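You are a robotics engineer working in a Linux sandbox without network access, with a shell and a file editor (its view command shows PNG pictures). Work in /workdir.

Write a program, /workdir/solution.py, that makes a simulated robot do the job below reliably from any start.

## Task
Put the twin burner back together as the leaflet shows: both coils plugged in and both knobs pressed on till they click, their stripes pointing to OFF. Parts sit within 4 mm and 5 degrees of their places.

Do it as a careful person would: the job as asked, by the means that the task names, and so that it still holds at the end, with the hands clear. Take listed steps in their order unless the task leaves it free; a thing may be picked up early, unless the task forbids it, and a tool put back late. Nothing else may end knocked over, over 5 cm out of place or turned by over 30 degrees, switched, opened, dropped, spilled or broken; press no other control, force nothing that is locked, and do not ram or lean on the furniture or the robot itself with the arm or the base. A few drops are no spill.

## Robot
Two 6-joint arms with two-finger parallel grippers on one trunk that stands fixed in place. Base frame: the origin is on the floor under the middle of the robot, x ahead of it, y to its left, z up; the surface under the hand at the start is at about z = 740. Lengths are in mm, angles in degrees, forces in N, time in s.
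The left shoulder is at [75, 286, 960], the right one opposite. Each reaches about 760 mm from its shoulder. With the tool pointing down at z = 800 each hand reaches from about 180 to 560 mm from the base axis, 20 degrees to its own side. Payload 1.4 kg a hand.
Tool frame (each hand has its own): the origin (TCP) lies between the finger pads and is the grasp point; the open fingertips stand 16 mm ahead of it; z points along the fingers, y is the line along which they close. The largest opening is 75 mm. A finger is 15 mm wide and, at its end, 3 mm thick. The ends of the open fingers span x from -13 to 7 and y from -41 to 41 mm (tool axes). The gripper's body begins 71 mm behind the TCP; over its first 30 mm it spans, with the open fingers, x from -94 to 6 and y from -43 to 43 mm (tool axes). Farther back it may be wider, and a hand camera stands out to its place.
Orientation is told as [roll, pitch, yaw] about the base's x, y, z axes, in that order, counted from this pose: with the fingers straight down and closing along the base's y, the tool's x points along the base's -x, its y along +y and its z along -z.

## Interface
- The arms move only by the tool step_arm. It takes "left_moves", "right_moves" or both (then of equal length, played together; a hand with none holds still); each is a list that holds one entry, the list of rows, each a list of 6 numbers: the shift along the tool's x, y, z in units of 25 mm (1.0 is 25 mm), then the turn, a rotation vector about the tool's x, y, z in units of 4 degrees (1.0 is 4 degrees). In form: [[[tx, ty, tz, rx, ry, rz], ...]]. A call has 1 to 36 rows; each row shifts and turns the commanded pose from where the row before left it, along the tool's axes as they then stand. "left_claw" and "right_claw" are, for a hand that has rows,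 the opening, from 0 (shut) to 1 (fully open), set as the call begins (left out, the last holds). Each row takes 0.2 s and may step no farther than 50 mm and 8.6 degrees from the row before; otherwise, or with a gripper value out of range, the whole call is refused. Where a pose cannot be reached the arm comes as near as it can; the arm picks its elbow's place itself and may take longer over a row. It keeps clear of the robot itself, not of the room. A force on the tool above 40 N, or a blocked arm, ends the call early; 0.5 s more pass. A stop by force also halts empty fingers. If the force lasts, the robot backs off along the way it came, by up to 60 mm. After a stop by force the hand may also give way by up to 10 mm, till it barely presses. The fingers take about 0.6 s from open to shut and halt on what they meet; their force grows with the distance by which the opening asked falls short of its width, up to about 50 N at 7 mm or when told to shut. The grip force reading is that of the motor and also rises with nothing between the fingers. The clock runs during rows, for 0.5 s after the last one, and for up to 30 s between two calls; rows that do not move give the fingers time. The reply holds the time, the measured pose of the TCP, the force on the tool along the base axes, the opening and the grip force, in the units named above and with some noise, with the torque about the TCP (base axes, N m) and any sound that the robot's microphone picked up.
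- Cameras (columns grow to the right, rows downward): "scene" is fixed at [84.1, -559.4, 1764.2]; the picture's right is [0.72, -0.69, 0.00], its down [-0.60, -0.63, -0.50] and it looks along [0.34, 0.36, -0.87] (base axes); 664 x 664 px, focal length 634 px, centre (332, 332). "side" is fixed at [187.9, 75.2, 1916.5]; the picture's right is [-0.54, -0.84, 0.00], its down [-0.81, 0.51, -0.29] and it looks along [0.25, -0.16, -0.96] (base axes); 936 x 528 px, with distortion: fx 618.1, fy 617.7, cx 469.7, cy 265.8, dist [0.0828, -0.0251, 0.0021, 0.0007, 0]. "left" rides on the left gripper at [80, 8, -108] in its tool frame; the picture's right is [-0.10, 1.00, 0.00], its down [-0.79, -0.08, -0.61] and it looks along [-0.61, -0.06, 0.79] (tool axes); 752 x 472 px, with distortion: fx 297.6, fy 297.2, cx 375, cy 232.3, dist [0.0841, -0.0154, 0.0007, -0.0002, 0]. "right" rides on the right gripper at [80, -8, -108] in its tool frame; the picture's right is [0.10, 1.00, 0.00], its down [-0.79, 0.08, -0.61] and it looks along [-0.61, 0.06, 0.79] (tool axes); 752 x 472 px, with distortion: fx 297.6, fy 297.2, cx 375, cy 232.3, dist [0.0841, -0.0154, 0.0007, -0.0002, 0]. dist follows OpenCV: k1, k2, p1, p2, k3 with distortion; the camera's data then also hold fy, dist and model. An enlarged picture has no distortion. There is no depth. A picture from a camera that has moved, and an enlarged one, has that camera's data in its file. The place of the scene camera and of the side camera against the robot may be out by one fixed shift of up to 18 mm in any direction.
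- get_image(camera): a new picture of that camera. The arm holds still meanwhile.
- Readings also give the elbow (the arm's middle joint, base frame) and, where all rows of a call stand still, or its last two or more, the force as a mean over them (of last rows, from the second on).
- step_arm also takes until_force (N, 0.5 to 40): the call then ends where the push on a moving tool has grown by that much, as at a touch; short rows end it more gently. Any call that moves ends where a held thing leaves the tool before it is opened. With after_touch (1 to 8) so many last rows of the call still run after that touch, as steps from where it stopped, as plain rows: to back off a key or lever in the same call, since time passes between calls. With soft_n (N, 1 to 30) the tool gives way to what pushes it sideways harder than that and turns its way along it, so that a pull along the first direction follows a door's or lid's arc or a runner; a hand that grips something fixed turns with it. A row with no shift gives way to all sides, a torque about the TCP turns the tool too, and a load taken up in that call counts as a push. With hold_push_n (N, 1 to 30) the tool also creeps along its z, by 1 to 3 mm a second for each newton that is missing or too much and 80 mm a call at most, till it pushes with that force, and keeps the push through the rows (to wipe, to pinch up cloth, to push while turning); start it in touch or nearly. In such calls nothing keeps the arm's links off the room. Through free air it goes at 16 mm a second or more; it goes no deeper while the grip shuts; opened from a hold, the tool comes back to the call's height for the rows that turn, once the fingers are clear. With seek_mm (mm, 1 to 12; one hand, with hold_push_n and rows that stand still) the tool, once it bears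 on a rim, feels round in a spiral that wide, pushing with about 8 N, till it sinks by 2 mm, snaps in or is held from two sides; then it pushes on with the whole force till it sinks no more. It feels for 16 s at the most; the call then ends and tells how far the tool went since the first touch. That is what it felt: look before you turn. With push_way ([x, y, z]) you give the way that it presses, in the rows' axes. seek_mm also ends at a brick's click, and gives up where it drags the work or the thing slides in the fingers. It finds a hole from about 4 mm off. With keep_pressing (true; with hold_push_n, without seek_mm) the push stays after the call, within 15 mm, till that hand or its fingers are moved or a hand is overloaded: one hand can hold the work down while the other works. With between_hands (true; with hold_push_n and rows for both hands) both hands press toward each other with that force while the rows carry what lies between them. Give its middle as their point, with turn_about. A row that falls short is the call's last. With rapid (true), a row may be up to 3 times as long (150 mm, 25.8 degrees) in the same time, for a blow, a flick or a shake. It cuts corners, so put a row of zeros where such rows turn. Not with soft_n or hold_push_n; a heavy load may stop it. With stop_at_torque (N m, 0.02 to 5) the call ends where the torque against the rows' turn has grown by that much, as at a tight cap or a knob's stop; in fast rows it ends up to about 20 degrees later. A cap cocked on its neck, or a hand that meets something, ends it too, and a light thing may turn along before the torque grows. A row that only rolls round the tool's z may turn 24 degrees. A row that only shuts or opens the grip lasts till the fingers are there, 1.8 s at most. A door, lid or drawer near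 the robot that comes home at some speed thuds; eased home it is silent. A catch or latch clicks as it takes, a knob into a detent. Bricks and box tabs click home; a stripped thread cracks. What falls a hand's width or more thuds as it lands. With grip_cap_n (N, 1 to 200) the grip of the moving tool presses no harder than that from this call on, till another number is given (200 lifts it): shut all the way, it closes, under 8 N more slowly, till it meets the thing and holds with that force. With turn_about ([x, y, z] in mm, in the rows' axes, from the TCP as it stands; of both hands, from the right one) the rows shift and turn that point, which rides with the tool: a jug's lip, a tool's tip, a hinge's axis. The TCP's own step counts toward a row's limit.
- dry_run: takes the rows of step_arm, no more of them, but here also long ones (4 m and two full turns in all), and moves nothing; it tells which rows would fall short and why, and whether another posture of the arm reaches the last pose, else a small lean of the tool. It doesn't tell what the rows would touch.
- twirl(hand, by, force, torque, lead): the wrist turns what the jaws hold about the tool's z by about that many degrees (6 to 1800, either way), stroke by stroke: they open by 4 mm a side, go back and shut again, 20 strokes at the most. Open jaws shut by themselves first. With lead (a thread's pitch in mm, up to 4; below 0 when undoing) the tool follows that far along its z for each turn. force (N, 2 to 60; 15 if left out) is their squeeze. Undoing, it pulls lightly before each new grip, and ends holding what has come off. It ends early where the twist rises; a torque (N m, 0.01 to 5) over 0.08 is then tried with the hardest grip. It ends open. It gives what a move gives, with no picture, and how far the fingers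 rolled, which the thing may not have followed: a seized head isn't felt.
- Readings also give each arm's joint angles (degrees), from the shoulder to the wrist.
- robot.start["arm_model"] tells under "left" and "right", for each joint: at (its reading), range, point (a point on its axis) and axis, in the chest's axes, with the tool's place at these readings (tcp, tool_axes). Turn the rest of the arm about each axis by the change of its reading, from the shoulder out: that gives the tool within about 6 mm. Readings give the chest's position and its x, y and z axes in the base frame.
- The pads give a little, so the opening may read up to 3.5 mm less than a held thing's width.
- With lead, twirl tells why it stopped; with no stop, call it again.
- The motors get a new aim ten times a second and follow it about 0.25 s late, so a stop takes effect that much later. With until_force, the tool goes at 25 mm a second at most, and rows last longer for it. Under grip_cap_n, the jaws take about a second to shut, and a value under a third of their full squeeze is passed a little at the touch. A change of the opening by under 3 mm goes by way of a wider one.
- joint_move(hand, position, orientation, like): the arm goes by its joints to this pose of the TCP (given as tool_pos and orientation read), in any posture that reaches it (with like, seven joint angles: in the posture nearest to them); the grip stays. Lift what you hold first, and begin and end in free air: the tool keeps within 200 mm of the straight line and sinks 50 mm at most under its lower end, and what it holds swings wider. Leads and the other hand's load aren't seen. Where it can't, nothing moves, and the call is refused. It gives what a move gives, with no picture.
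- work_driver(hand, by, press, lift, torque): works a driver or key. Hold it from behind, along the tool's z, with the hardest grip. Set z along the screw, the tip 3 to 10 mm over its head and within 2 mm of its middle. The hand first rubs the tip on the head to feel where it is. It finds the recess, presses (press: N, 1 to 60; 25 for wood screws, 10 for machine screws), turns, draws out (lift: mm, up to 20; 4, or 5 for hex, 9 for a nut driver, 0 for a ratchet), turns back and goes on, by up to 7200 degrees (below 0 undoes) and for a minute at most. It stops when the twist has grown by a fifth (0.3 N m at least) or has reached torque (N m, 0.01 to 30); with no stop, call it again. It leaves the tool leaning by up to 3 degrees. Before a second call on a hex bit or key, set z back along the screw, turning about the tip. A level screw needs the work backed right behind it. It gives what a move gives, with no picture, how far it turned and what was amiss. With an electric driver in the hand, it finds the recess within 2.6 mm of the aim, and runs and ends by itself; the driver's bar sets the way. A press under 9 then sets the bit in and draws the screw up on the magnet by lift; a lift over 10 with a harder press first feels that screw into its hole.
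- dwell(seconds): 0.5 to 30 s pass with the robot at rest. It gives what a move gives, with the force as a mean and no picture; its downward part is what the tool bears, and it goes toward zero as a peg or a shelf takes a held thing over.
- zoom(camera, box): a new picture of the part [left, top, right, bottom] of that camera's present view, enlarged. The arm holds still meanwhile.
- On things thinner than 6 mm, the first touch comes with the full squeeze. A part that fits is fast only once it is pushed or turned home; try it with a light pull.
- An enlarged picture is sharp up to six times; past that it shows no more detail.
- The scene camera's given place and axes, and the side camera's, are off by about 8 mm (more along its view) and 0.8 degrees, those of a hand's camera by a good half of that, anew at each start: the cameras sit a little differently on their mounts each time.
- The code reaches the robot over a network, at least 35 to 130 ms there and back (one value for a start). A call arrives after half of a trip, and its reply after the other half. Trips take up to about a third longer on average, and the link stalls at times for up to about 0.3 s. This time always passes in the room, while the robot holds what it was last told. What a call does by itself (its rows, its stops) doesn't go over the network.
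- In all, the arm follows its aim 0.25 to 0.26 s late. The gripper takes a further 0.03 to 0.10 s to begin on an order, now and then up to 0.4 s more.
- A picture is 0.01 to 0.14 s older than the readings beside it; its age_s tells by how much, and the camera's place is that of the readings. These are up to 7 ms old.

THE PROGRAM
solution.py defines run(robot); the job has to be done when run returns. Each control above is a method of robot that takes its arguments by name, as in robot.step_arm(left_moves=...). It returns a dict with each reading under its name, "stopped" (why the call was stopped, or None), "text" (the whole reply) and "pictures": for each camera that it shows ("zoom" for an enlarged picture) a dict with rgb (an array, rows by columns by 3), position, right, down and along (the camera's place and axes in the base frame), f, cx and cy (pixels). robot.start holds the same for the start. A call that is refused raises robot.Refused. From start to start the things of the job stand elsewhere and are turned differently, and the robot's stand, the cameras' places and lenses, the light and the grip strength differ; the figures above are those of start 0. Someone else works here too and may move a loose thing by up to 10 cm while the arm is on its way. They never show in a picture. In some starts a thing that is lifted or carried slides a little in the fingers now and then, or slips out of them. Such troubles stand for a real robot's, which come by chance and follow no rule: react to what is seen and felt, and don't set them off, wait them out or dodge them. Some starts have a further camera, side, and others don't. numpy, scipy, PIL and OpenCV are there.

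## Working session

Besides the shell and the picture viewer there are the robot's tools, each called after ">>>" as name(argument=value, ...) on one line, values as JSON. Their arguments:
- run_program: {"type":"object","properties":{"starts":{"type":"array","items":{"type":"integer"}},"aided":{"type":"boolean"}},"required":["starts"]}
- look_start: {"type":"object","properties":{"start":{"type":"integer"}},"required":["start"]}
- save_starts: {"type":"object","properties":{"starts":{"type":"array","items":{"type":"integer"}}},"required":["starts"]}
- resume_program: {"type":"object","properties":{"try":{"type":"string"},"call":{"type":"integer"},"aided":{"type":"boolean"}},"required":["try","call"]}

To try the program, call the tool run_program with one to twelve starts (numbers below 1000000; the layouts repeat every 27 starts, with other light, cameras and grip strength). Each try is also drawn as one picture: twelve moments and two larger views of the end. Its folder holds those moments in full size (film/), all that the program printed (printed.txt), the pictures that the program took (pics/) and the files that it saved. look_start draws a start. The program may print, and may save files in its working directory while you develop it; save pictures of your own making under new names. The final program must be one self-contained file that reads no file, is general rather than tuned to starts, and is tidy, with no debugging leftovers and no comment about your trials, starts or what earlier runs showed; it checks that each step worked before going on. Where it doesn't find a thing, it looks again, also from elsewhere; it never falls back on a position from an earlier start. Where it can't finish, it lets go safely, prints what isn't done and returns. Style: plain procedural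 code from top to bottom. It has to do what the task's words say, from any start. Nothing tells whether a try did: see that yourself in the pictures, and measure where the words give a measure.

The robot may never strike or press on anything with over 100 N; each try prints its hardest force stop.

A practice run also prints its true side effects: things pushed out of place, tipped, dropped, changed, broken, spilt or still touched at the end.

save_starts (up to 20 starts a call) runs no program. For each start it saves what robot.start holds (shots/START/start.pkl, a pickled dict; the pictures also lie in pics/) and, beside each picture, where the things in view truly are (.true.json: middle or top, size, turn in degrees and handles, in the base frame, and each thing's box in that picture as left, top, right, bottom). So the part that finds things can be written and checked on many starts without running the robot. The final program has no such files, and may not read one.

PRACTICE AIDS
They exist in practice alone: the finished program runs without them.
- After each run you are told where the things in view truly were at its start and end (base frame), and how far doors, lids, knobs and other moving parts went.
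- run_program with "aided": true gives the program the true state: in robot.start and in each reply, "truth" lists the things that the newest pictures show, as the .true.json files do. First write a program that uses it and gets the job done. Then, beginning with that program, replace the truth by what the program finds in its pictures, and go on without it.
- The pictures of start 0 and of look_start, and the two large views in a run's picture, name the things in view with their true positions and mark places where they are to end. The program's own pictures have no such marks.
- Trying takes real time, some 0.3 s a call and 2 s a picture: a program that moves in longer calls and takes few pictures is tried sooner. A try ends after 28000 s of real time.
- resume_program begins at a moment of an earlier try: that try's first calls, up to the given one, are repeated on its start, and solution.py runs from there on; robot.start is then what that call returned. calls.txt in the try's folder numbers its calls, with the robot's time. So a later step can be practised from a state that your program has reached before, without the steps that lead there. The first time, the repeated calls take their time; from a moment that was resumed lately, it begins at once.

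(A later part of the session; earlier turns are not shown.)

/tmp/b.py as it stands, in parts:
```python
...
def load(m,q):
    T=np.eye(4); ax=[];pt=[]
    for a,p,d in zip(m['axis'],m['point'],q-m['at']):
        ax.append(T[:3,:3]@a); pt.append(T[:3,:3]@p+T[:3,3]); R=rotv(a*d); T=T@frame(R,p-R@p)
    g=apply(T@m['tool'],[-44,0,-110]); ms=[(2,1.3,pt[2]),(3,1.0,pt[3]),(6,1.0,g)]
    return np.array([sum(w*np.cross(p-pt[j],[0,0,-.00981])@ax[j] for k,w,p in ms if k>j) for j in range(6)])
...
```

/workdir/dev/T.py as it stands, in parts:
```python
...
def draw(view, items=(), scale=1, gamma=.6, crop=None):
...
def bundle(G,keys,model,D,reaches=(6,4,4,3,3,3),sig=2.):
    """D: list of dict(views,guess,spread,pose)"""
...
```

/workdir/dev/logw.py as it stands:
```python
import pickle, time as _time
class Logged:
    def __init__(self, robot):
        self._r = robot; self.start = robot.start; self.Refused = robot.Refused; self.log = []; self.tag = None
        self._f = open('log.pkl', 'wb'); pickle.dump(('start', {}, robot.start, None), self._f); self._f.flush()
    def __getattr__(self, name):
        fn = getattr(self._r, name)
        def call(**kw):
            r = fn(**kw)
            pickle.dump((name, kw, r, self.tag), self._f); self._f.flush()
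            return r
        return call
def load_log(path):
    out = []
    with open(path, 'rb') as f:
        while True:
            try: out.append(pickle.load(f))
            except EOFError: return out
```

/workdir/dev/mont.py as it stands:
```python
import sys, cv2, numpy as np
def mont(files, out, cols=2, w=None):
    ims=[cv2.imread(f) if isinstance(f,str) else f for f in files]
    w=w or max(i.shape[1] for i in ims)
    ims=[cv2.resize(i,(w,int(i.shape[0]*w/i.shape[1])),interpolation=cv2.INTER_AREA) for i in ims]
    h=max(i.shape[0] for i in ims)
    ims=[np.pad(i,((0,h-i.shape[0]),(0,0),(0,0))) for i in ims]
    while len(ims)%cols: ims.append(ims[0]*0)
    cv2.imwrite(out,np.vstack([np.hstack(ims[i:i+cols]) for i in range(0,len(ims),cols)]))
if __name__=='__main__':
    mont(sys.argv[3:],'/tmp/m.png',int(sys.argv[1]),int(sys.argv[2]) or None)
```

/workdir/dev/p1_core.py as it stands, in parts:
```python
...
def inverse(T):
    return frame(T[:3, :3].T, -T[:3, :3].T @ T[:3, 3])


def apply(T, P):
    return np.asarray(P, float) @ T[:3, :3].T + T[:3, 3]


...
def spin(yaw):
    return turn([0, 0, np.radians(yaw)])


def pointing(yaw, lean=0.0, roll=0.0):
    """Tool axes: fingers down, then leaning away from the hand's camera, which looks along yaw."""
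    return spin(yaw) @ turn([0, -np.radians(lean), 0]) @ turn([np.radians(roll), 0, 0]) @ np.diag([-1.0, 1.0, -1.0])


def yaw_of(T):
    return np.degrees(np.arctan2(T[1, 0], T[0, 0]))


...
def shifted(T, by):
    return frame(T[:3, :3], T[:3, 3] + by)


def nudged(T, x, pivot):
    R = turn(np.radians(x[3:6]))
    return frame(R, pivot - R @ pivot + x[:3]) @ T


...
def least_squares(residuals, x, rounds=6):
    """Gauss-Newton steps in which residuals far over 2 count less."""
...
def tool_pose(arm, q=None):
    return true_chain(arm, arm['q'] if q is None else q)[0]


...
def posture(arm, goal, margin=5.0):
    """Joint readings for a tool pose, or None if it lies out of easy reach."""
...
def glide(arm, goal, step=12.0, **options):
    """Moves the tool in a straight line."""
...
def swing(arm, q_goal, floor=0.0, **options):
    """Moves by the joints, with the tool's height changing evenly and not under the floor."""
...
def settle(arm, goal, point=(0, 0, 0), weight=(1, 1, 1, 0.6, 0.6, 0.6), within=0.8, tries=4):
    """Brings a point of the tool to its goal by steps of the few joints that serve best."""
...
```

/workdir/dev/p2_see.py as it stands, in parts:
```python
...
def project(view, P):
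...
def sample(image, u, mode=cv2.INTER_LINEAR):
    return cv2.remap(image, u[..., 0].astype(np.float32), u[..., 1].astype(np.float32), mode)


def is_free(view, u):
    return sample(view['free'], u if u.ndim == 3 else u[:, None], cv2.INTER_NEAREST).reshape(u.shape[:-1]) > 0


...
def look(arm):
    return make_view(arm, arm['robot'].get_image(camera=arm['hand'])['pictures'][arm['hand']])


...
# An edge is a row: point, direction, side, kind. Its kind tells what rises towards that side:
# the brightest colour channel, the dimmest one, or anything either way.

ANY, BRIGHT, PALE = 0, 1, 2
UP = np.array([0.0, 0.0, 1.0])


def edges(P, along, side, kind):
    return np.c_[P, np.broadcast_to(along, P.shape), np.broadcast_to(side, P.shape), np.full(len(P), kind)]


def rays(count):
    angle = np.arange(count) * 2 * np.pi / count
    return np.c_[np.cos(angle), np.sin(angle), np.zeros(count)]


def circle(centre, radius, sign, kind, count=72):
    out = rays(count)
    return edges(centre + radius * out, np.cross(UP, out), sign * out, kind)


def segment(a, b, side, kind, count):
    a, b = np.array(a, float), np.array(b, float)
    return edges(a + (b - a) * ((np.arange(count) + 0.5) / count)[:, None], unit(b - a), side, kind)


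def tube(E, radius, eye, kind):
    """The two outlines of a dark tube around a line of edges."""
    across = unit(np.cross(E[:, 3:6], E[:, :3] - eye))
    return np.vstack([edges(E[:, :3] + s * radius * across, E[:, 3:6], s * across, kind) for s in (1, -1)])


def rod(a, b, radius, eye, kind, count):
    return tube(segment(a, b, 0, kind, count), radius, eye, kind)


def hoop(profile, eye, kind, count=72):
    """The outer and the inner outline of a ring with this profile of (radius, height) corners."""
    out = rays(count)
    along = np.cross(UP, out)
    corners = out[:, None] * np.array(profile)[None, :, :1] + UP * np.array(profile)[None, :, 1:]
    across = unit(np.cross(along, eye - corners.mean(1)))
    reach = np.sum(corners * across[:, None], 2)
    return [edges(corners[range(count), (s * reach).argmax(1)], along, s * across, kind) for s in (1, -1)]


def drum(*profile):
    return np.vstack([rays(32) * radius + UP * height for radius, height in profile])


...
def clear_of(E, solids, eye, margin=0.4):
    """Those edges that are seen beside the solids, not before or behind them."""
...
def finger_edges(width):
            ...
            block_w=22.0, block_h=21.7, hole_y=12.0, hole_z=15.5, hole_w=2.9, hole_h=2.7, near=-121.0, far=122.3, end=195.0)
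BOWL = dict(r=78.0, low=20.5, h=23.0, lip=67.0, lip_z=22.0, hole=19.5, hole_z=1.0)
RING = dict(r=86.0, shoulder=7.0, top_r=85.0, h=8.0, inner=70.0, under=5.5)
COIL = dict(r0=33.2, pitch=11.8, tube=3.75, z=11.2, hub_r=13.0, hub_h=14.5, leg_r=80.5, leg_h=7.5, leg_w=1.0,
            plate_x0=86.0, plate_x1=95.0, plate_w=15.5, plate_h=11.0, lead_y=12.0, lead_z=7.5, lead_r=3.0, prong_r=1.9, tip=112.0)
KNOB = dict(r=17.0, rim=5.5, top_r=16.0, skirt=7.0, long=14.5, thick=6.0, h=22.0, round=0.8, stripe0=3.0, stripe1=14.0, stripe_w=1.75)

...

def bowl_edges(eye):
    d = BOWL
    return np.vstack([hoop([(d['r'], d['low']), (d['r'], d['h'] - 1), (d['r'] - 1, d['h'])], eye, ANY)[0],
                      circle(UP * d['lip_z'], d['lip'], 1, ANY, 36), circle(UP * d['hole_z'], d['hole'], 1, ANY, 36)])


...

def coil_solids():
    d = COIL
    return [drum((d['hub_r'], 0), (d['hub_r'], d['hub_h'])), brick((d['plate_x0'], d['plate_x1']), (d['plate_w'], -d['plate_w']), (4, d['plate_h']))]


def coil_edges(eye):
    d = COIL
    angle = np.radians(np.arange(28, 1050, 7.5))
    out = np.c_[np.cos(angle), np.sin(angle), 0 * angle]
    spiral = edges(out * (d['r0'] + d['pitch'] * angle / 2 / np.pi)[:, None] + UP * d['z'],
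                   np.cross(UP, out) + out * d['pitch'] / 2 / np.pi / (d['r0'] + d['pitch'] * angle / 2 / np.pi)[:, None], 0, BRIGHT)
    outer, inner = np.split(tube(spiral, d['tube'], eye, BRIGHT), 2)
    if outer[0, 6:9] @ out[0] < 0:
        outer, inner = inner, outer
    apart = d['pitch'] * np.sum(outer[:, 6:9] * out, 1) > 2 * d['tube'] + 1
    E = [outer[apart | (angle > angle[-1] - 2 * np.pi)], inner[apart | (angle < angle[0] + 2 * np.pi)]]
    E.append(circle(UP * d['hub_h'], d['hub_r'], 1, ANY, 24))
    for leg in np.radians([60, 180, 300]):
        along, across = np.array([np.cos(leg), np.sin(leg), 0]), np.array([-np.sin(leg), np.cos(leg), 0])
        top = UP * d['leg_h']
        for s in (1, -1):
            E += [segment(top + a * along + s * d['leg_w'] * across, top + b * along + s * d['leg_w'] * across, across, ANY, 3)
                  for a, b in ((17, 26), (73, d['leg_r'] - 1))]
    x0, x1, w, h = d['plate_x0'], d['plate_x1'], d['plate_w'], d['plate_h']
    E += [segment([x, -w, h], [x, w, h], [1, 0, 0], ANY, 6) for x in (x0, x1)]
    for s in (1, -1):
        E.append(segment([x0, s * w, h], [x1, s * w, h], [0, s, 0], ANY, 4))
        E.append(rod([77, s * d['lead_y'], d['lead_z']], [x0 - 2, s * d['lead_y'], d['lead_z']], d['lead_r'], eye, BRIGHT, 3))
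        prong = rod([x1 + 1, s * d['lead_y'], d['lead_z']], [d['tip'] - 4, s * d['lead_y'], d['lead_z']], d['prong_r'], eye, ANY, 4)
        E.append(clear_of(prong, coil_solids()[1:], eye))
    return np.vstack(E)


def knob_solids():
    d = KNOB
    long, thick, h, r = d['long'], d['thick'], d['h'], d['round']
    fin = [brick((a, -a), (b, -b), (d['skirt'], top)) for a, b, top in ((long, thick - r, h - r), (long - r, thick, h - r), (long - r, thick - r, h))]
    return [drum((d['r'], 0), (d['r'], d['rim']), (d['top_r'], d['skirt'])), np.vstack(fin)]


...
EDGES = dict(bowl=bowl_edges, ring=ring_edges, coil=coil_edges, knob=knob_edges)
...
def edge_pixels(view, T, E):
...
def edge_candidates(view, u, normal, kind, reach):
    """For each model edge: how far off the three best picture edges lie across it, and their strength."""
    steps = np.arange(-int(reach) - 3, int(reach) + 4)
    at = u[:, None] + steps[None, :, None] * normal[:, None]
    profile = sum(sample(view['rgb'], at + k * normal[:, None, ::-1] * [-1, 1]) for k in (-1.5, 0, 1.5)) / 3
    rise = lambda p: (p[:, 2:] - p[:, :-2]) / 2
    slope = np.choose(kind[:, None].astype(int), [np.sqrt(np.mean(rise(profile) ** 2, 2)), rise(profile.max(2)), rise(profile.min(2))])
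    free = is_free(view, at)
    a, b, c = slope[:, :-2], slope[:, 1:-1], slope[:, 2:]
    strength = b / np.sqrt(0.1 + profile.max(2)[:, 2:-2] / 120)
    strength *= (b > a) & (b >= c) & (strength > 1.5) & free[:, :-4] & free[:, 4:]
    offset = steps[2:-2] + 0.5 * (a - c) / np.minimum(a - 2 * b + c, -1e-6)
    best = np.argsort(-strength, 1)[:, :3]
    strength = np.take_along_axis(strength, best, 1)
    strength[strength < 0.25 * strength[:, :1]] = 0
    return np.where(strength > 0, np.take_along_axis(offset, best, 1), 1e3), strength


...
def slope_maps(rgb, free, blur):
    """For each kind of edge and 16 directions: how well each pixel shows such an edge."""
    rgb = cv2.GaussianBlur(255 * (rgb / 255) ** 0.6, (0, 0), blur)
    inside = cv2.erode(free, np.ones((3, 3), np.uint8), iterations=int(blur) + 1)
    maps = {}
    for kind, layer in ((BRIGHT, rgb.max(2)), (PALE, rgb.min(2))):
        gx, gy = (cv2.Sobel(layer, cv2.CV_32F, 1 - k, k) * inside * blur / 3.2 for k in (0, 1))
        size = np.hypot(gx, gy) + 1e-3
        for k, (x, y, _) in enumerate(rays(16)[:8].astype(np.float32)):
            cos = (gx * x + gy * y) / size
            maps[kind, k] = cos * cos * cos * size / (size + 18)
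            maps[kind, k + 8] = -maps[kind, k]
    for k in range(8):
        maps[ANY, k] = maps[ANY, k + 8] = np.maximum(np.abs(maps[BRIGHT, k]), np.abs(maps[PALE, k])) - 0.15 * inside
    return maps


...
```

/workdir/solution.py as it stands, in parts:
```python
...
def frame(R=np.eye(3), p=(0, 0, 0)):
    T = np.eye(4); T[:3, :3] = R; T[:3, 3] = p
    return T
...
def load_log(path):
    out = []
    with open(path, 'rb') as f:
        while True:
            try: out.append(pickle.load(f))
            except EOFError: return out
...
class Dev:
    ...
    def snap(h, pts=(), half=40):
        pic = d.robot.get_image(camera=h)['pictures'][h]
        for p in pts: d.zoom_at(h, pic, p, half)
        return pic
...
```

View /tmp/m.png

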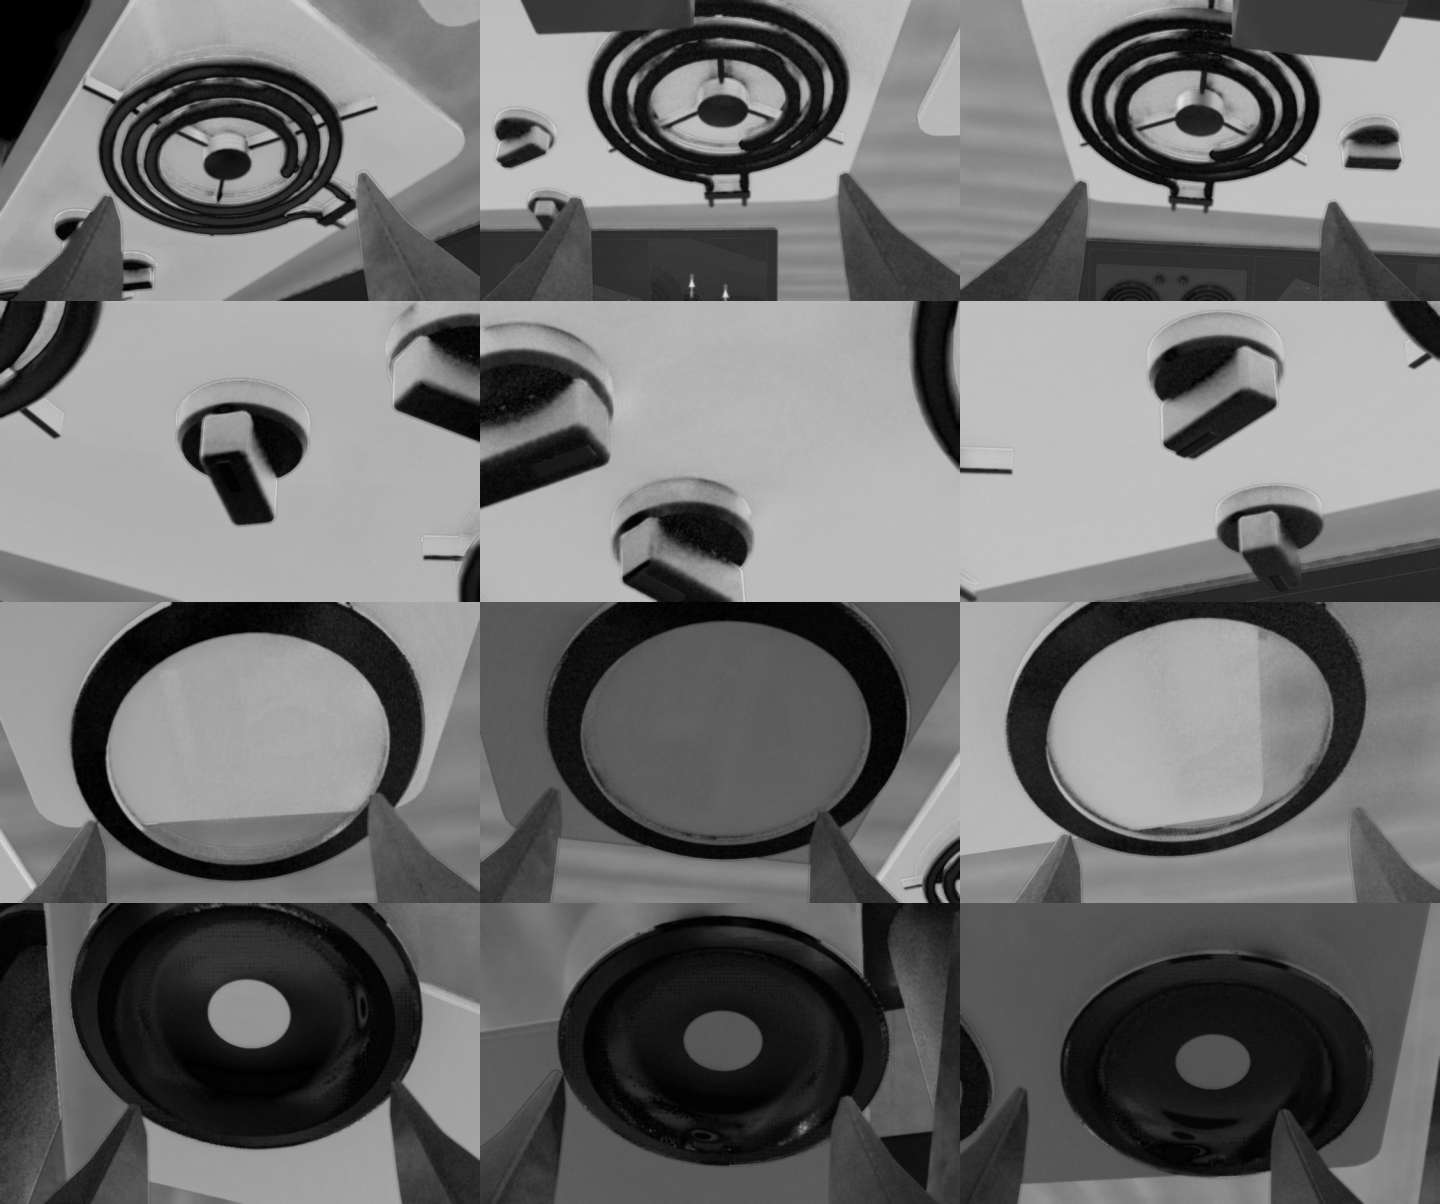

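```bash
cd /workdir; cat > /tmp/ed.py <<'E'
import re
p='/workdir/dev/p2_see.py'; s=open(p).read()
def rep(a,b):
    global s
    assert s.count(a)==1,(s.count(a),a); s=s.replace(a,b)
rep('''# the brightest colour channel, the dimmest one, or anything either way.

ANY, BRIGHT, PALE = 0, 1, 2
UP = np.array([0.0, 0.0, 1.0])

''','''# anything either way, the brightest colour channel, the dimmest one, or the saturation.

ANY, BRIGHT, PALE, VIVID = range(4)
UP = np.array([0.0, 0.0, 1.0])


def shades(rgb):
    most, least = np.maximum(np.maximum(rgb[..., 0], rgb[..., 1]), rgb[..., 2]), np.minimum(np.minimum(rgb[..., 0], rgb[..., 1]), rgb[..., 2])
    return most, least, 200 * (most - least) / (most + 20)

''')
rep('''    slope = np.choose(kind[:, None].astype(int), [np.sqrt(np.mean(rise(profile) ** 2, 2)), rise(profile.max(2)), rise(profile.min(2))])
''','''    layers = shades(profile)
    slope = np.choose(kind[:, None].astype(int), [np.sqrt(np.mean(rise(profile) ** 2, 2))] + [rise(layer) for layer in layers])
''')
rep("strength = b / np.sqrt(0.1 + profile.max(2)[:, 2:-2] / 120)","strength = b / np.where(kind[:, None] == VIVID, 1.3, np.sqrt(0.1 + layers[0][:, 2:-2] / 120))")
rep('''    rgb = cv2.GaussianBlur(255 * (rgb / 255) ** 0.6, (0, 0), blur)
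''','''    most, least, vivid = shades(rgb)
''')
rep('''    for kind, layer in ((BRIGHT, rgb.max(2)), (PALE, rgb.min(2))):
''','''    for kind, layer in ((BRIGHT, 9.2 * most ** 0.6), (PALE, 9.2 * least ** 0.6), (VIVID, vivid)):
        layer = cv2.GaussianBlur(layer, (0, 0), blur)
''')
a=s.index('def bowl_edges'); b=s.index('def coil_solids')
s=s[:a]+'''def bowl_edges(eye, kind=VIVID):
    d = BOWL
    return np.vstack([circle(UP * d['rim_z'], d['r'], 1, kind), circle(UP * d['lip_z'], d['lip'], 1, ANY, 24),
                      circle(UP * d['hole_z'], d['hole'], -1, kind, 36)])


def ring_edges(eye, kind=VIVID):
    d = RING
    return np.vstack([circle(UP * d['h'], d['top_r'], 1, kind), circle(UP * d['h'], d['inner'], -1, kind)])


'''+s[b:]
rep("BOWL = dict(r=78.0, low=20.5, h=23.0,","BOWL = dict(r=77.5, rim_z=22.0, h=23.0,")
rep("RING = dict(r=86.0, shoulder=7.0, top_r=85.0, h=8.0, inner=70.0, under=5.5)","RING = dict(r=86.0, top_r=85.5, h=8.0, inner=70.0)")
a=s.index('def coil_edges'); b=s.index('def knob_solids')
s=s[:a]+'''def coil_edges(eye, kind=VIVID):
    d = COIL
    angle = np.radians(np.arange(28, 1050, 7.5))
    out = np.c_[np.cos(angle), np.sin(angle), 0 * angle]
    radius = d['r0'] + d['pitch'] * angle[:, None] / 2 / np.pi
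    spiral = edges(out * radius + UP * d['z'], np.cross(UP, out) + out * d['pitch'] / 2 / np.pi / radius, 0, kind)
    outer, inner = np.split(tube(spiral, d['tube'], eye, kind), 2)
    if outer[0, 6:9] @ out[0] < 0:
        outer, inner = inner, outer
    apart = d['pitch'] * np.sum(outer[:, 6:9] * out, 1) > 2 * d['tube'] + 1.5
    E = [outer[apart | (angle > angle[-1] - 2 * np.pi)], inner[apart | (angle < angle[0] + 2 * np.pi)]]
    steel = kind if kind == VIVID else ANY
    E.append(circle(UP * d['hub_h'], d['hub_top'], 1, steel, 24))
    for along in rays(6)[1::2]:
        for across in (np.cross(UP, along), np.cross(along, UP)):
            top = UP * d['leg_h'] + across * d['leg_w']
            E += [segment(top + a * along, top + b * along, across, steel, 3) for a, b in ((17, 26), (73, d['leg_r'] - 1))]
    x0, x1, w, h = d['plate_x0'], d['plate_x1'], d['plate_w'], d['plate_h']
    E += [segment([x, -8, h], [x, 8, h], [s, 0, 0], steel, 6) for x, s in ((x0, -1), (x1, 1))]
    for s in (1, -1):
        lead = np.array([0, s * d['lead_y'], d['lead_z']])
        E.append(segment([x0, s * w, h], [x1, s * w, h], [0, s, 0], steel, 4))
        E.append(rod(lead + [77, 0, 0], lead + [x0 - 2, 0, 0], d['lead_r'], eye, kind, 3))
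        prong = rod(lead + [x1 + 1, 0, 0], lead + [d['tip'] - 4, 0, 0], d['prong_r'], eye, steel, 4)
        E.append(clear_of(prong, coil_solids()[1:], eye))
    return np.vstack(E)


'''+s[b:]
rep("hub_r=13.0,","hub_r=13.0, hub_top=13.0,")
rep("long=14.5, thick=6.0, h=22.0, round=0.8, stripe0=3.0, stripe1=14.0, stripe_w=1.75","long=14.5, thick=5.2, h=22.0, round=0.8, stripe0=2.5, stripe1=13.5, stripe_w=1.4")
a=s.index('def hoop'); b=s.index('def drum'); s=s[:a]+s[b:]
open(p,'w').write(s)
E
python3 /tmp/ed.py; dev/py /tmp/g.py | cut -c1-18 | paste - - - - -; cat > /tmp/h.py <<'E'
from T import *
out=pickle.load(open('/tmp/parts.pkl','rb'))
for k in out:
    for d in out[k]: d['views'][0]['rgb']=d['views'][0]['rgb'].astype(np.float32)
good=lambda k,t:[d for d in out[k] if d['share']>t]
bundle(RING,['inner'],ring_edges,good('ring',.3))
bundle(BOWL,['lip','lip_z','hole','hole_z'],bowl_edges,good('bowl',.4))
bundle(COIL,[k for k in COIL if k not in('hub_r','lead_y','z','tip','leg_r')],coil_edges,good('coil',.4))
bundle(KNOB,[k for k in KNOB if k not in('r',)],knob_edges,good('knob',.5),(8,6,6,4,4,3,3,3))
ims=[]
for kind,idx in (('coil',(1,5,8)),('knob',(1,2,4))):
    for i in idx:
        d=out[kind][i]; ims.append(draw(d['views'][0],[(EDGES[kind],d['pose'])]))
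mont(ims,'/tmp/m.png',3,660)
E
dev/py /tmp/h.py
```

```text
3 0 coil 0.42 0.62	3 0 coil 0.57 0.53	3 0 knob 0.46 0.45	3 0 ring 0.46 0.84	3 0 bowl 0.47 0.60
3 1 coil 0.59 0.58	3 1 coil 0.57 0.68	3 1 knob 0.67 0.62	3 1 ring 0.42 0.92	3 1 bowl 0.54 0.60
6 0 coil 0.47 0.61	6 0 coil 0.51 0.52	6 0 knob 0.46 0.62	6 0 ring 0.49 0.83	6 0 bowl 0.57 0.67
6 1 coil 0.23 0.63	6 1 coil 0.28 0.67	6 1 knob 0.46 0.38	6 1 ring 0.29 0.92	6 1 bowl 0.23 0.32
9 0 coil 0.46 0.54	9 0 coil 0.55 0.57	9 0 knob 0.67 0.63	9 0 ring 0.59 0.82	9 0 bowl 0.41 0.68
9 1 coil 0.24 0.23	9 1 coil 0.22 0.68	9 1 knob 0.21 0.71	9 1 ring 0.22 0.76	9 1 bowl 0.45 0.63
13 0 coil 0.41 0.5	13 0 coil 0.38 0.5	13 0 knob 0.31 0.2	13 0 ring 0.38 0.8	13 0 bowl 0.55 0.5
13 1 coil 0.37 0.5	13 1 coil 0.39 0.6	13 1 knob 0.52 0.4	13 1 ring 0.37 0.8	13 1 bowl 0.24 0.5
shares [0.82 0.9  0.83 0.91 0.92 0.74 0.86 0.84]
inner=70.10(0.04)
shares [0.86 0.79 0.87 0.88 0.8  0.8  0.8 ]
lip=66.43(0.05), lip_z=21.87(0.10), hole=19.94(0.04), hole_z=1.31(0.09)
shares [0.71 0.67 0.71 0.7  0.65 0.67 0.73 0.7  0.69 0.68 0.65 0.62 0.61 0.69 0.68]
r0=33.23(0.14), pitch=11.74(0.05), tube=3.66(0.02), hub_top=12.97(0.07), hub_h=13.45(0.06), leg_h=6.78(0.06), leg_w=1.26(0.04), plate_x0=86.07(0.41), plate_x1=96.07(0.45), plate_w=15.60(0.09), plate_h=10.45(0.15), lead_z=7.30(0.15), lead_r=2.99(0.07), prong_r=1.49(0.06)
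shares [0.93 0.91 0.89 0.7 ]
rim=6.95(0.40), top_r=15.72(0.43), skirt=9.01(0.56), long=16.20(0.17), thick=5.95(0.11), h=22.35(0.14), round=1.76(0.17), stripe0=1.83(0.15), stripe1=14.67(0.26), stripe_w=1.57(0.04)
```

View /tmp/m.png

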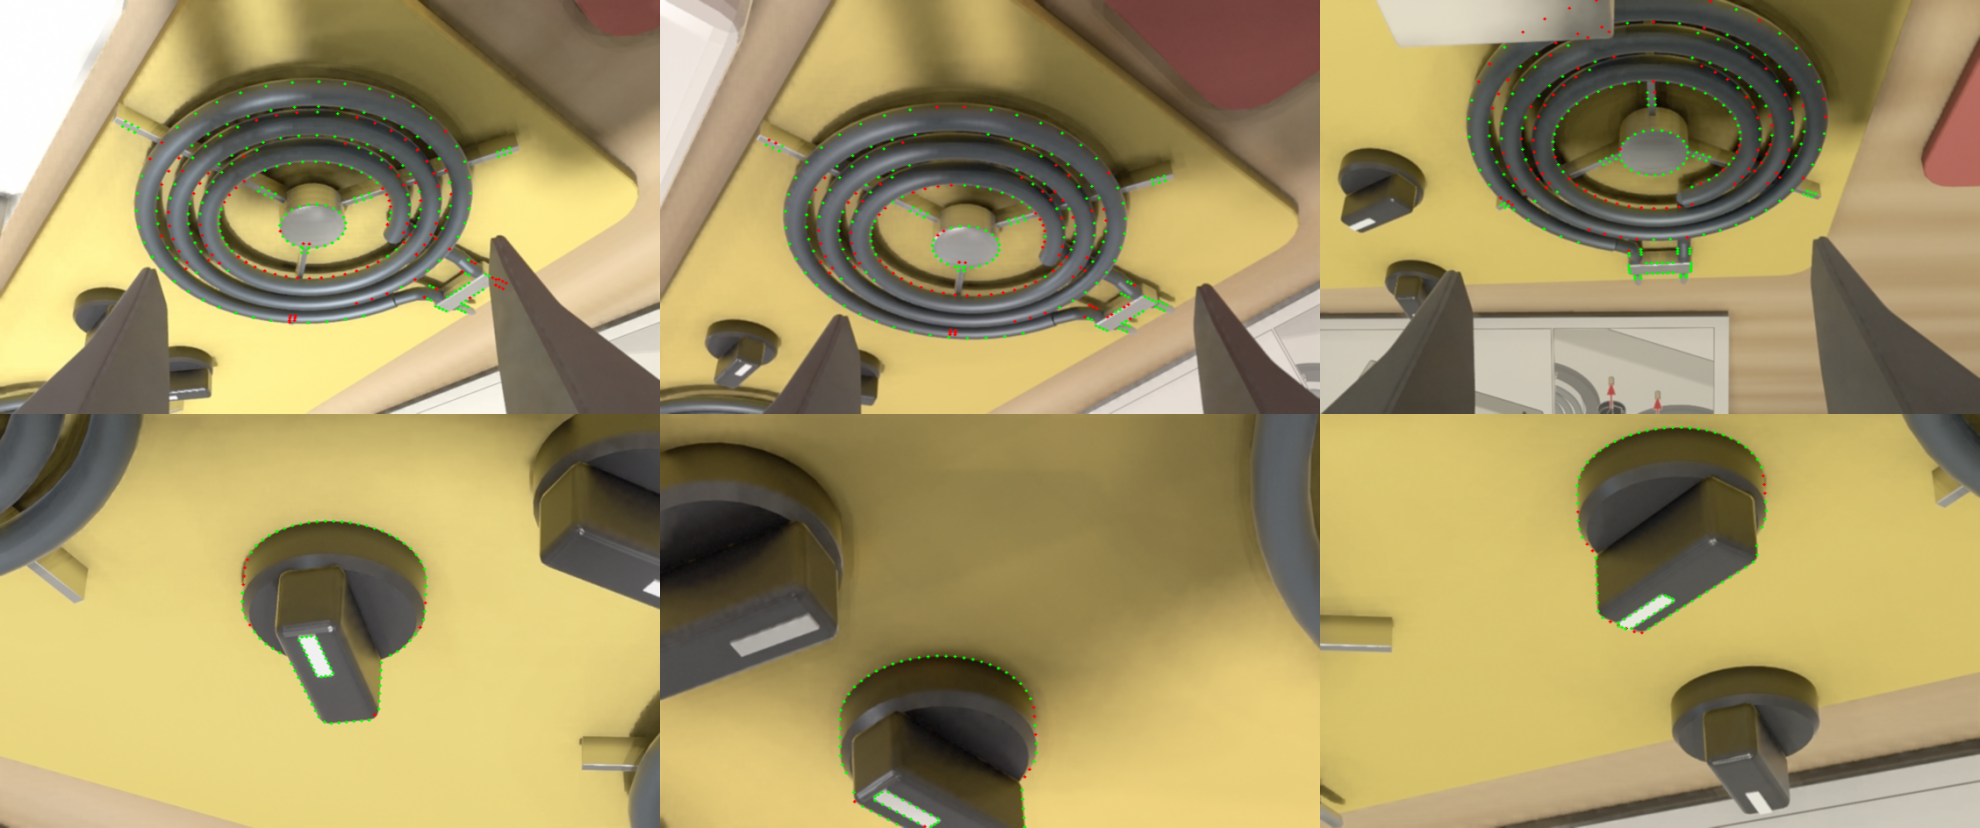

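```bash
cd /workdir; cat > dev/ed.py <<'E'
import sys
class F:
    def __init__(s,n):
        import glob; s.p=glob.glob(f'/workdir/dev/{n}*.py')[0]; s.s=open(s.p).read()
    def rep(s,a,b):
        assert s.s.count(a)==1,(s.s.count(a),a); s.s=s.s.replace(a,b); s.save(); return s
    def cut(s,a,b,new=''):
        i=s.s.index(a); j=s.s.index(b,i+1) if b else len(s.s); s.s=s.s[:i]+new+s.s[j:]; s.save(); return s
    def fn(s,name,new):
        import re
        m=re.search(r'^def %s\(.*?(?=^\S|\Z)'%name,s.s,re.S|re.M); assert m,name
        s.s=s.s[:m.start()]+(new.strip('\n')+'\n\n\n' if new.strip() else '')+s.s[m.end():]; s.s=s.s.rstrip('\n')+'\n'; s.save(); return s
    def save(s): open(s.p,'w').write(s.s)
E
cat > /tmp/ed.py <<'E'
from ed import F
f=F('p2')
f.cut('BOWL = dict','def block_edges','''BOWL = dict(r=77.5, rim_z=22.0, h=23.0, lip=66.4, lip_z=21.9, hole=19.9, hole_z=1.3)
RING = dict(r=86.0, top_r=85.5, h=8.0, inner=70.1)
COIL = dict(r0=33.2, pitch=11.75, tube=3.7, z=11.2, hub_r=13.0, hub_h=13.6, leg_r=80.5, leg_h=6.9, leg_w=1.25,
            plate_x0=86.0, plate_x1=96.0, plate_w=15.6, plate_h=10.5, lead_y=12.0, lead_z=7.3, lead_r=3.0, prong_r=1.5, tip=112.0)
KNOB = dict(r=17.0, rim=7.0, top_r=15.6, skirt=8.8, long=16.1, thick=5.9, h=22.2, round=1.7, stripe0=1.9, stripe1=14.6, stripe_w=1.55)


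''').rep("d['hub_top']","d['hub_r']")
f.rep('''# ---------------------------------------------------------------- edge models''','''def from_above(view, middle, half, mm=2.0):
    """The view redrawn as if the camera, where it stands, looked straight down on a level patch."""
    eye, size = view['pose'][:3, 3], (np.array(half[::-1]) * 2 / mm).astype(int)
    columns, rows = np.meshgrid(np.arange(size[0]) - size[0] / 2, np.arange(size[1]) - size[1] / 2)
    P = np.array(middle) - np.stack([rows * mm, columns * mm, 0 * rows], -1)
    u, X = project(view, P), apply(inverse(view['pose']), P)
    return dict(pose=frame(np.array([[0, -1, 0], [-1, 0, 0], [0, 0, -1]]), eye), f=np.full(2, (eye[2] - middle[2]) / mm), dist=None,
                centre=size / 2 + (np.array(middle) - eye)[1::-1] / mm, rgb=sample(view['rgb'], u),
                free=(is_free(view, u) & (X[..., 2] > 0.5 * np.linalg.norm(X, axis=-1))).astype(np.uint8))


# ---------------------------------------------------------------- edge models''')
E
dev/py /tmp/ed.py
cat > dev/p3_cal.py <<'E'


# ---------------------------------------------------------------- learning where the cameras and the arms truly are

LOOSE = (30, 30, 30, 5, 5, 5)


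class Failure(Exception):
    """A step did not work."""


def gaze(arm, target, yaw, lean, away, off=20.0):
    """The tool pose from which the camera sees the target, off degrees from the fingers' way."""
    R = pointing(yaw, lean)
    ray = R @ [-np.sin(np.radians(off)), 0, np.cos(np.radians(off))]
    return frame(R, np.array(target) - ray * away - R @ arm['mount'][:3, 3])


def park(arm):
    goal = frame(pointing(20 * arm['side']), [280, 420 * arm['side'], 980])
    if np.linalg.norm(gap(tool_pose(arm), goal)) > 60:
        swing(arm, posture(arm, goal), still=0)


def measure_mount(arm, views):
    """Finds the camera's true place on the hand from the outline of the open fingers."""
    rgb = np.max([view['rgb'] for view in views], 0)
    view = dict(arm['lens'], pose=arm['told_mount'], rgb=255 * (rgb / 255) ** 0.55, free=np.ones(rgb.shape[:2], np.uint8))
    model, eye = (lambda _: finger_edges(75)), arm['told_mount'][:3, 3]
    guesses = [frame(p=arm['told_mount'][:3, 2] * depth) for depth in range(-14, 15, 2)]
    found = fit(model, [view], np.eye(4), (6, 6, 6, 0.4, 0.4, 0.4), (4, 3, 2, 2), eye, snap(model, view, guesses, 9, blur=1.2)[0][1])
    if found['share'] > 0.6:
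        arm['mount'] = arm['seen_mount'] = inverse(found['pose']) @ arm['told_mount']
    return found['share'] > 0.6


def discover_base(view):
    """Finds the burner, by its two wells, in a view whose pose is only roughly known."""
    middle = np.array([380.0, 0, DECK])
    well = lambda _: circle([0, 0, 0], BASE['well_r'], 1, BRIGHT)
    wells = []
    for _, T in snap(well, from_above(view, middle, (330, 450)), [frame(p=middle + dz * UP) for dz in (-25, 0, 25)], 450, 12, 2.5):
        found = fit(well, [view], T, (20, 20, 20, 2, 2, 0.01), (8, 5, 3))
        if found['share'] > 0.4 and all(np.linalg.norm(found['pose'][:2, 3] - other[:2]) > 40 for other in wells):
            wells.append(found['pose'][:3, 3])
    fits = [fit(base_edges, [view], frame(spin(np.degrees(np.arctan2(b[0] - a[0], a[1] - b[1]))), (a + b) / 2), LOOSE, (12, 8, 5, 3, 2))
            for a, b in itertools.permutations(wells, 2) if abs(np.linalg.norm(a - b) - 2 * BASE['well_y']) < 30]
    return max(fits, key=lambda found: found['share'], default=dict(share=0.0))


def sight_base(view, guess):
    found = dict(share=0.0)
    if guess is not None:
        guesses = [nudged(guess, [0, 0, dz, 0, 0, yaw], guess[:3, 3]) for dz in (-12, 0, 12) for yaw in (-4, 0, 4)]
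        start = snap(base_edges, from_above(view, guess[:3, 3], (230, 290)), guesses, 60)[0][1]
        found = fit(base_edges, [view], start, LOOSE, (12, 8, 5, 3, 2))
    return found if found['share'] > 0.7 else discover_base(view)


def fit_arms(arms, sightings, base):
    """Sets the joints' offsets and sags so that all sightings of the burner agree; gives the burner's pose."""
    prior = np.r_[[2.5, 2.5, 2.5, 2.5, 2.5, 4], [0.15, 0.2, 0.6], [0.5] * 3, [0.25] * 3]

    def residuals(x):
        for arm, own in zip(arms, x[3:].reshape(len(arms), -1)):
            arm['offset'], arm['sag'] = np.radians(own[:6]), np.radians(np.r_[0, own[6:9] + [0.05, 0.2, 0.6], 0, 0])
            arm['mount'] = nudged(arm['seen_mount'], own[9:], np.zeros(3))
        pose = frame(spin(x[2]), [x[0], x[1], DECK])
        return np.concatenate([weight @ gap(pose, tool_pose(arm, q) @ arm['mount'] @ seen) for arm, q, seen, weight in sightings]
                              + [x[3:] / np.tile(prior, len(arms))])

    x = least_squares(residuals, np.r_[base[:2, 3], yaw_of(base), np.zeros(len(prior) * len(arms))], 5)
    residuals(x)
    return frame(spin(x[2]), [x[0], x[1], DECK])


def calibrate(cell):
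    """Each hand looks at the burner from several sides; that shows where it stands and how each arm errs."""
    arms, sightings, base = cell['arms'], [], None
    for arm in arms:
        park(arm)
    for arm in arms:
        views, count, knows_mount = [], 0, False
        for yaw, lean, away in ((-10, -10, 390), (-60, 0, 310), (-110, 0, 330), (-25, 25, 300), (35, 5, 290), (-40, -15, 420), (10, 10, 340)):
            middle = np.array([350, 0, DECK]) if base is None else base[:3, 3]
            q = posture(arm, gaze(arm, middle + [0, 40 * arm['side'], 0], yaw * arm['side'], lean, away))
            if q is None or (count >= 5 and knows_mount):
                continue
            swing(arm, q, still=3, opening=75)
            views.append(look(arm))
            found = sight_base(views[-1], base)
            if found['share'] > 0.6:
                doubt = 4 * np.linalg.inv(found['info']) + np.diag(np.square([0.7, 0.7, 0.7, 0.15, 0.15, 0.15]))
                sightings.append((arm, views[-1]['q'], inverse(views[-1]['pose']) @ found['pose'], np.linalg.inv(np.linalg.cholesky(doubt))))
                count += 1
            knows_mount = measure_mount(arm, views) or knows_mount
            if sightings:
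                base = fit_arms(arms, sightings, found['pose'] if base is None else base)
        park(arm)
        if count < 3 or not knows_mount:
            raise Failure('the %s hand did not see the burner well enough' % arm['hand'])
    cell['base'] = base
E
cat > dev/d0_log.py <<'E'


# ---- dev logging
import pickle as _pk, time as _time
_LOG = dict(f=None, views=0, truth=None, t=0, calls=0)
def note(tag, **d):
    if _LOG['f'] is None: _LOG['f'] = open('log.pkl', 'wb')
    _pk.dump((tag, dict(d, t=_LOG['t'], call=_LOG['calls'])), _LOG['f']); _LOG['f'].flush()
class Wrapped:
    def __init__(s, robot):
        s._r = robot; s.start = robot.start; s.Refused = robot.Refused; _LOG['truth'] = robot.start.get('truth')
        note('start', start={k: v for k, v in robot.start.items() if k != 'pictures'})
    def __getattr__(s, name):
        def call(**kw):
            r = getattr(s._r, name)(**kw); _LOG['calls'] += 1
            _LOG['t'] = r.get('t', _LOG['t']); _LOG['truth'] = r.get('truth') or _LOG['truth']
            note('call', name=name, kw=kw, reply={k: v for k, v in r.items() if k != 'pictures'})
            return r
        return call
_make_view, _fit, _play = make_view, fit, play
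def make_view(arm, picture):
    v = _make_view(arm, picture); _LOG['views'] += 1; v['id'] = _LOG['views']
    note('view', view={k: x for k, x in v.items() if k not in ('rgb', 'free')}, png=cv2.imencode('.png', picture['rgb'])[1], width=arm['width'], hand=arm['hand'], truth=_LOG['truth'])
    return v
def fit(model, views, guess, spread, *a, **k):
    r = _fit(model, views, guess, spread, *a, **k); U = []
    for v in views:
        if 'id' in v:
            E = model(apply(inverse(r['pose']), v['pose'][:3, 3])); u, n = edge_pixels(v, r['pose'], E); ok = is_free(v, u)
            U.append((v['id'], u.astype(np.float32), np.where(ok, np.abs(edge_candidates(v, u, n, E[:, 9], 3)[0]).min(1) < 1.05, 2).astype(np.int8)))
    import sys
    note('fit', by=sys._getframe(1).f_code.co_name, result=r, guess=guess, spread=spread, U=U)
    return r
def play(arm, path, *a, **k):
    q0 = arm['q']; r = _play(arm, path, *a, **k)
    import sys
    note('play', by=sys._getframe(1).f_code.co_name, hand=arm['hand'], q0=q0, want=path[-1], q=arm['q'], aim=arm['aim'], lead=arm['lead'].copy(), tool=tool_pose(arm), goal=tool_pose(arm, path[-1]))
    return r
def keep(cell, tag):
    note('state', name=tag, cell=dict(cell, arms=[{k: v for k, v in a.items() if k != 'robot'} for a in cell['arms']]))
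def truth_of(name):
    return sorted([t for t in _LOG['truth'] if t['name'] == name], key=lambda t: -t['centre'][1])
np.set_printoptions(precision=2, suppress=True, linewidth=200)
E
cat > dev/e4.py <<'E'
def run(robot):
    robot = Wrapped(robot)
    cell = dict(arms=[make_arm(robot, h) for h in HANDS])
    t0 = _time.process_time()
    calibrate(cell); keep(cell, 'cal')
    B = cell['base']; t = truth_of('twin burner base')[0]
    print('base', B[:3, 3] - t['centre'], yaw_of(B) - t['yaw'] - 90, 'cpu', _time.process_time() - t0)
    rng = np.random.default_rng(1)
    for arm in cell['arms']:
        s = arm['side']
        for tgt, yaw, lean, away in (((290, 380 * s, 748), 10 * s, -12, 400), ((540, 380 * s, 748), 10 * s, 5, 400), ((580, 90 * s, 748), -25 * s, 12, 380)):
            swing(arm, posture(arm, gaze(arm, tgt, yaw, lean, away)), opening=0, still=3); look(arm)
        out = []
        for k in range(4):
            goal = frame(pointing(0, 20 * (k % 2)), apply(B, [[-88, 31 * s, 90], [0, 101 * s, 90]][k % 2]) + rng.normal(0, 5, 3))
            swing(arm, posture(arm, shifted(goal, 30 * UP)))
            glide(arm, goal); e0 = gap(tool_pose(arm), goal); n = _LOG['calls']
            e = settle(arm, goal, within=0.6); out.append('%.1f>%.1f(%d)' % (np.linalg.norm(e0[:3]), e, _LOG['calls'] - n))
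            goal = shifted(goal, [[0, 0, -10], [12, 0, 0]][k % 2]); glide(arm, goal, step=4); out.append(str(gap(goal, tool_pose(arm))[:3].round(1)))
        print(*out)
        park(arm)
E
cat > dev/mk.sh <<'E'
#!/bin/bash
cd /workdir/dev; cat p[0-9]_*.py "$@" > ../solution.py
E
cat > /tmp/ed.py <<'E'
from ed import F
F('p1').rep("told_mount=mount, mount=mount,","told_mount=mount, seen_mount=mount, mount=mount,").rep("offset=np.radians([0, 0, 0, 0, 0, 0.0])","offset=np.zeros(6)")
E
dev/py /tmp/ed.py; dev/mk.sh d0_log.py e4.py
cat > /tmp/k.py <<'E'
from T import *
class R: pass
for s in (3,6,9,13):
    L=load_log(f'/workdir/runs/006_start{s}/log.pkl'); r=R(); r.start=L[0][2]
    P=[(k,p) for n,kw,rr,t in L[1:] for k,p in rr.get('pictures',{}).items()]
    for h,i in (('left',0),('right',2)):
        arm=make_arm(r,h); t0=time.time(); v=make_view(arm,P[i][1]); f=discover_base(v); t1=time.time(); ok=measure_mount(arm,[v])
        print(s,h,f['share'],f['pose'][:3,3] if 'pose' in f else 0,ok,gap(arm['told_mount'],arm['mount']),'%.1f %.1f'%(t1-t0,time.time()-t1))
for arm in (make_arm(r,h) for h in HANDS):
    sd=arm['side']
    for B in ([307,-90,788],[364,60,788]):
        print([None if (q:=posture(arm,(T:=gaze(arm,np.array(B)+[0,40*sd,0],y*sd,l,a)))) is None else T[:3,3].astype(int).tolist() for y,l,a in ((-10, -10, 390), (-60, 0, 310), (-110, 0, 330), (-25, 25, 300), (35, 5, 290), (-40, -15, 420), (10, 10, 340))])
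    s=sd; print([posture(arm,gaze(arm,*a)) is not None for a in (((290, 380 * s, 748), 10 * s, -12, 400), ((540, 380 * s, 748), 10 * s, 5, 400), ((580, 90 * s, 748), -25 * s, 12, 380))])
E
dev/py /tmp/k.py
```

```text
Traceback (most recent call last):
  File "/tmp/ed.py", line 1, in <module>
    from ed import F
  File "/tmp/ed.py", line 1, in <module>
    from ed import F
ImportError: cannot import name 'F' from 'ed' (consider renaming '/tmp/ed.py' if it has the same name as a library you intended to import)
Traceback (most recent call last):
  File "/tmp/ed.py", line 1, in <module>
    from ed import F
  File "/tmp/ed.py", line 1, in <module>
    from ed import F
ImportError: cannot import name 'F' from 'ed' (consider renaming '/tmp/ed.py' if it has the same name as a library you intended to import)
Traceback (most recent call last):
  File "/tmp/k.py", line 7, in <module>
    arm=make_arm(r,h); t0=time.time(); v=make_view(arm,P[i][1]); f=discover_base(v); t1=time.time(); ok=measure_mount(arm,[v])
                                                                   ~~~~~~~~~~~~~^^^
  File "/workdir/dev/p3_cal.py", line 42, in discover_base
    for _, T in snap(well, from_above(view, middle, (330, 450)), [frame(p=middle + dz * UP) for dz in (-25, 0, 25)], 450, 12, 2.5):
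                           ^^^^^^^^^^
NameError: name 'from_above' is not defined
```

```bash
cd /workdir; rm /tmp/ed.py; dev/py - <<'E'
from ed import F
f=F('p2')
f.cut('BOWL = dict','def block_edges','''BOWL = dict(r=77.5, rim_z=22.0, h=23.0, lip=66.4, lip_z=21.9, hole=19.9, hole_z=1.3)
RING = dict(r=86.0, top_r=85.5, h=8.0, inner=70.1)
COIL = dict(r0=33.2, pitch=11.75, tube=3.7, z=11.2, hub_r=13.0, hub_h=13.6, leg_r=80.5, leg_h=6.9, leg_w=1.25,
            plate_x0=86.0, plate_x1=96.0, plate_w=15.6, plate_h=10.5, lead_y=12.0, lead_z=7.3, lead_r=3.0, prong_r=1.5, tip=112.0)
KNOB = dict(r=17.0, rim=7.0, top_r=15.6, skirt=8.8, long=16.1, thick=5.9, h=22.2, round=1.7, stripe0=1.9, stripe1=14.6, stripe_w=1.55)


''').rep("d['hub_top']","d['hub_r']")
f.rep('''# ---------------------------------------------------------------- edge models''','''def from_above(view, middle, half, mm=2.0):
    """The view redrawn as if the camera, where it stands, looked straight down on a level patch."""
    eye, size = view['pose'][:3, 3], (np.array(half[::-1]) * 2 / mm).astype(int)
    columns, rows = np.meshgrid(np.arange(size[0]) - size[0] / 2, np.arange(size[1]) - size[1] / 2)
    P = np.array(middle) - np.stack([rows * mm, columns * mm, 0 * rows], -1)
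    u, X = project(view, P), apply(inverse(view['pose']), P)
    return dict(pose=frame(np.array([[0, -1, 0], [-1, 0, 0], [0, 0, -1]]), eye), f=np.full(2, (eye[2] - middle[2]) / mm), dist=None,
                centre=size / 2 + (np.array(middle) - eye)[1::-1] / mm, rgb=sample(view['rgb'], u),
                free=(is_free(view, u) & (X[..., 2] > 0.5 * np.linalg.norm(X, axis=-1))).astype(np.uint8))


# ---------------------------------------------------------------- edge models''')
F('p1').rep("told_mount=mount, mount=mount,","told_mount=mount, seen_mount=mount, mount=mount,").rep("offset=np.radians([0, 0, 0, 0, 0, 0.0])","offset=np.zeros(6)")
E
dev/mk.sh d0_log.py e4.py; dev/py /tmp/k.py
```

```text
3 left 0.9105691056910569 [364.62  47.22 798.24] True [-2.59  1.44 -1.8  -0.18 -0.35  0.08] 0.6 0.3
3 right 0.9366754617414248 [353.77  62.09 797.33] True [-0.47  1.51  0.57  0.29 -0.21 -0.05] 0.7 0.3
6 left 0.0 0 True [-0.43 -0.78  7.34 -0.29 -0.13 -0.08] 0.4 0.3
6 right 0.9121447028423773 [296.02 -42.7  790.76] True [ 5.71  0.24 -4.65  0.14 -0.05  0.08] 0.6 0.3
9 left 0.9385026737967914 [338.24  14.56 801.32] True [-4.3  -0.3   2.99 -0.4  -0.18  0.18] 0.8 0.2
9 right 0.9346049046321526 [374.53  22.92 791.13] True [ 7.52 -3.44 -3.74  0.26  0.13  0.07] 0.5 0.3
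13 left 0.918918918918919 [356.26 -41.18 802.75] True [-0.83 -1.54  3.32 -0.25 -0.37  0.17] 0.5 0.3
13 right 0.9166666666666666 [348.38 -41.6  791.35] True [ 1.51  1.54 -4.67 -0.04 -0.22  0.09] 0.5 0.3
[None, None, None, [217, -17, 935], [283, -76, 949], None, None]
[None, [343, 119, 970], [367, 134, 989], [274, 132, 935], [340, 73, 949], None, [293, 79, 989]]
[False, False, False]
[None, [286, -148, 971], [310, -164, 990], [218, -162, 935], [283, -104, 950], None, [236, -109, 989]]
[None, None, None, [275, -12, 935], None, None, None]
[False, False, False]
```

```bash
cd /workdir; cat > /tmp/k.py <<'E'
from T import *
class R: pass
r=R(); r.start=pickle.load(open('/workdir/shots/0/start.pkl','rb')); arm=make_arm(r,'left')
print('   z',*['%7d'%x for x in range(150,701,50)])
for z in (770,810,860,900,950,1000,1050,1100,1150):
    o=[]
    for rad in range(150,701,50):
        ok=[l for l in range(-40,66,5) if posture(arm,frame(pointing(0,l),[60+rad,300,z]),3) is not None]
        o.append('%3d..%2d'%(ok[0],ok[-1]) if ok else '      -')
    print('%4d'%z,*o)
E
dev/py /tmp/k.py
```

```text
   z     150     200     250     300     350     400     450     500     550     600     650     700
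 770 -40..15 -40..25 -40..40 -35..50 -25..60 -15..65  -5..65   5..65  15..65  30..65  40..65  55..65
 810 -40..20 -40..30 -40..40 -35..50 -25..65 -15..65  -5..65   5..65  20..65  30..65  40..65  55..65
 860 -40..40 -40..40 -35..50 -25..55 -20..65 -10..65   0..65  10..65  20..65  30..65  45..65  55..65
 900 -40..50 -35..55 -25..55 -20..65 -15..65  -5..65   5..65  10..65  25..65  35..65  45..65  60..65
 950 -25..55 -20..65 -15..65 -10..65  -5..65   0..65  10..65  20..65  30..65  40..65  50..65  60..65
1000   0..55  -5..65  -5..65   0..65   5..65  10..65  15..65  25..65  35..65  45..65  55..65  65..65
1050  15..55  10..65  10..65  10..65  15..65  20..65  25..65  30..65  40..65  50..65  60..65       -
1100  30..55  25..65  20..65  20..65  25..65  25..65  30..65  40..65  50..65  55..65  65..65       -
1150  45..55  35..65  35..65  30..65  35..65  35..65  40..65  50..65  55..65  65..65       -       -
```

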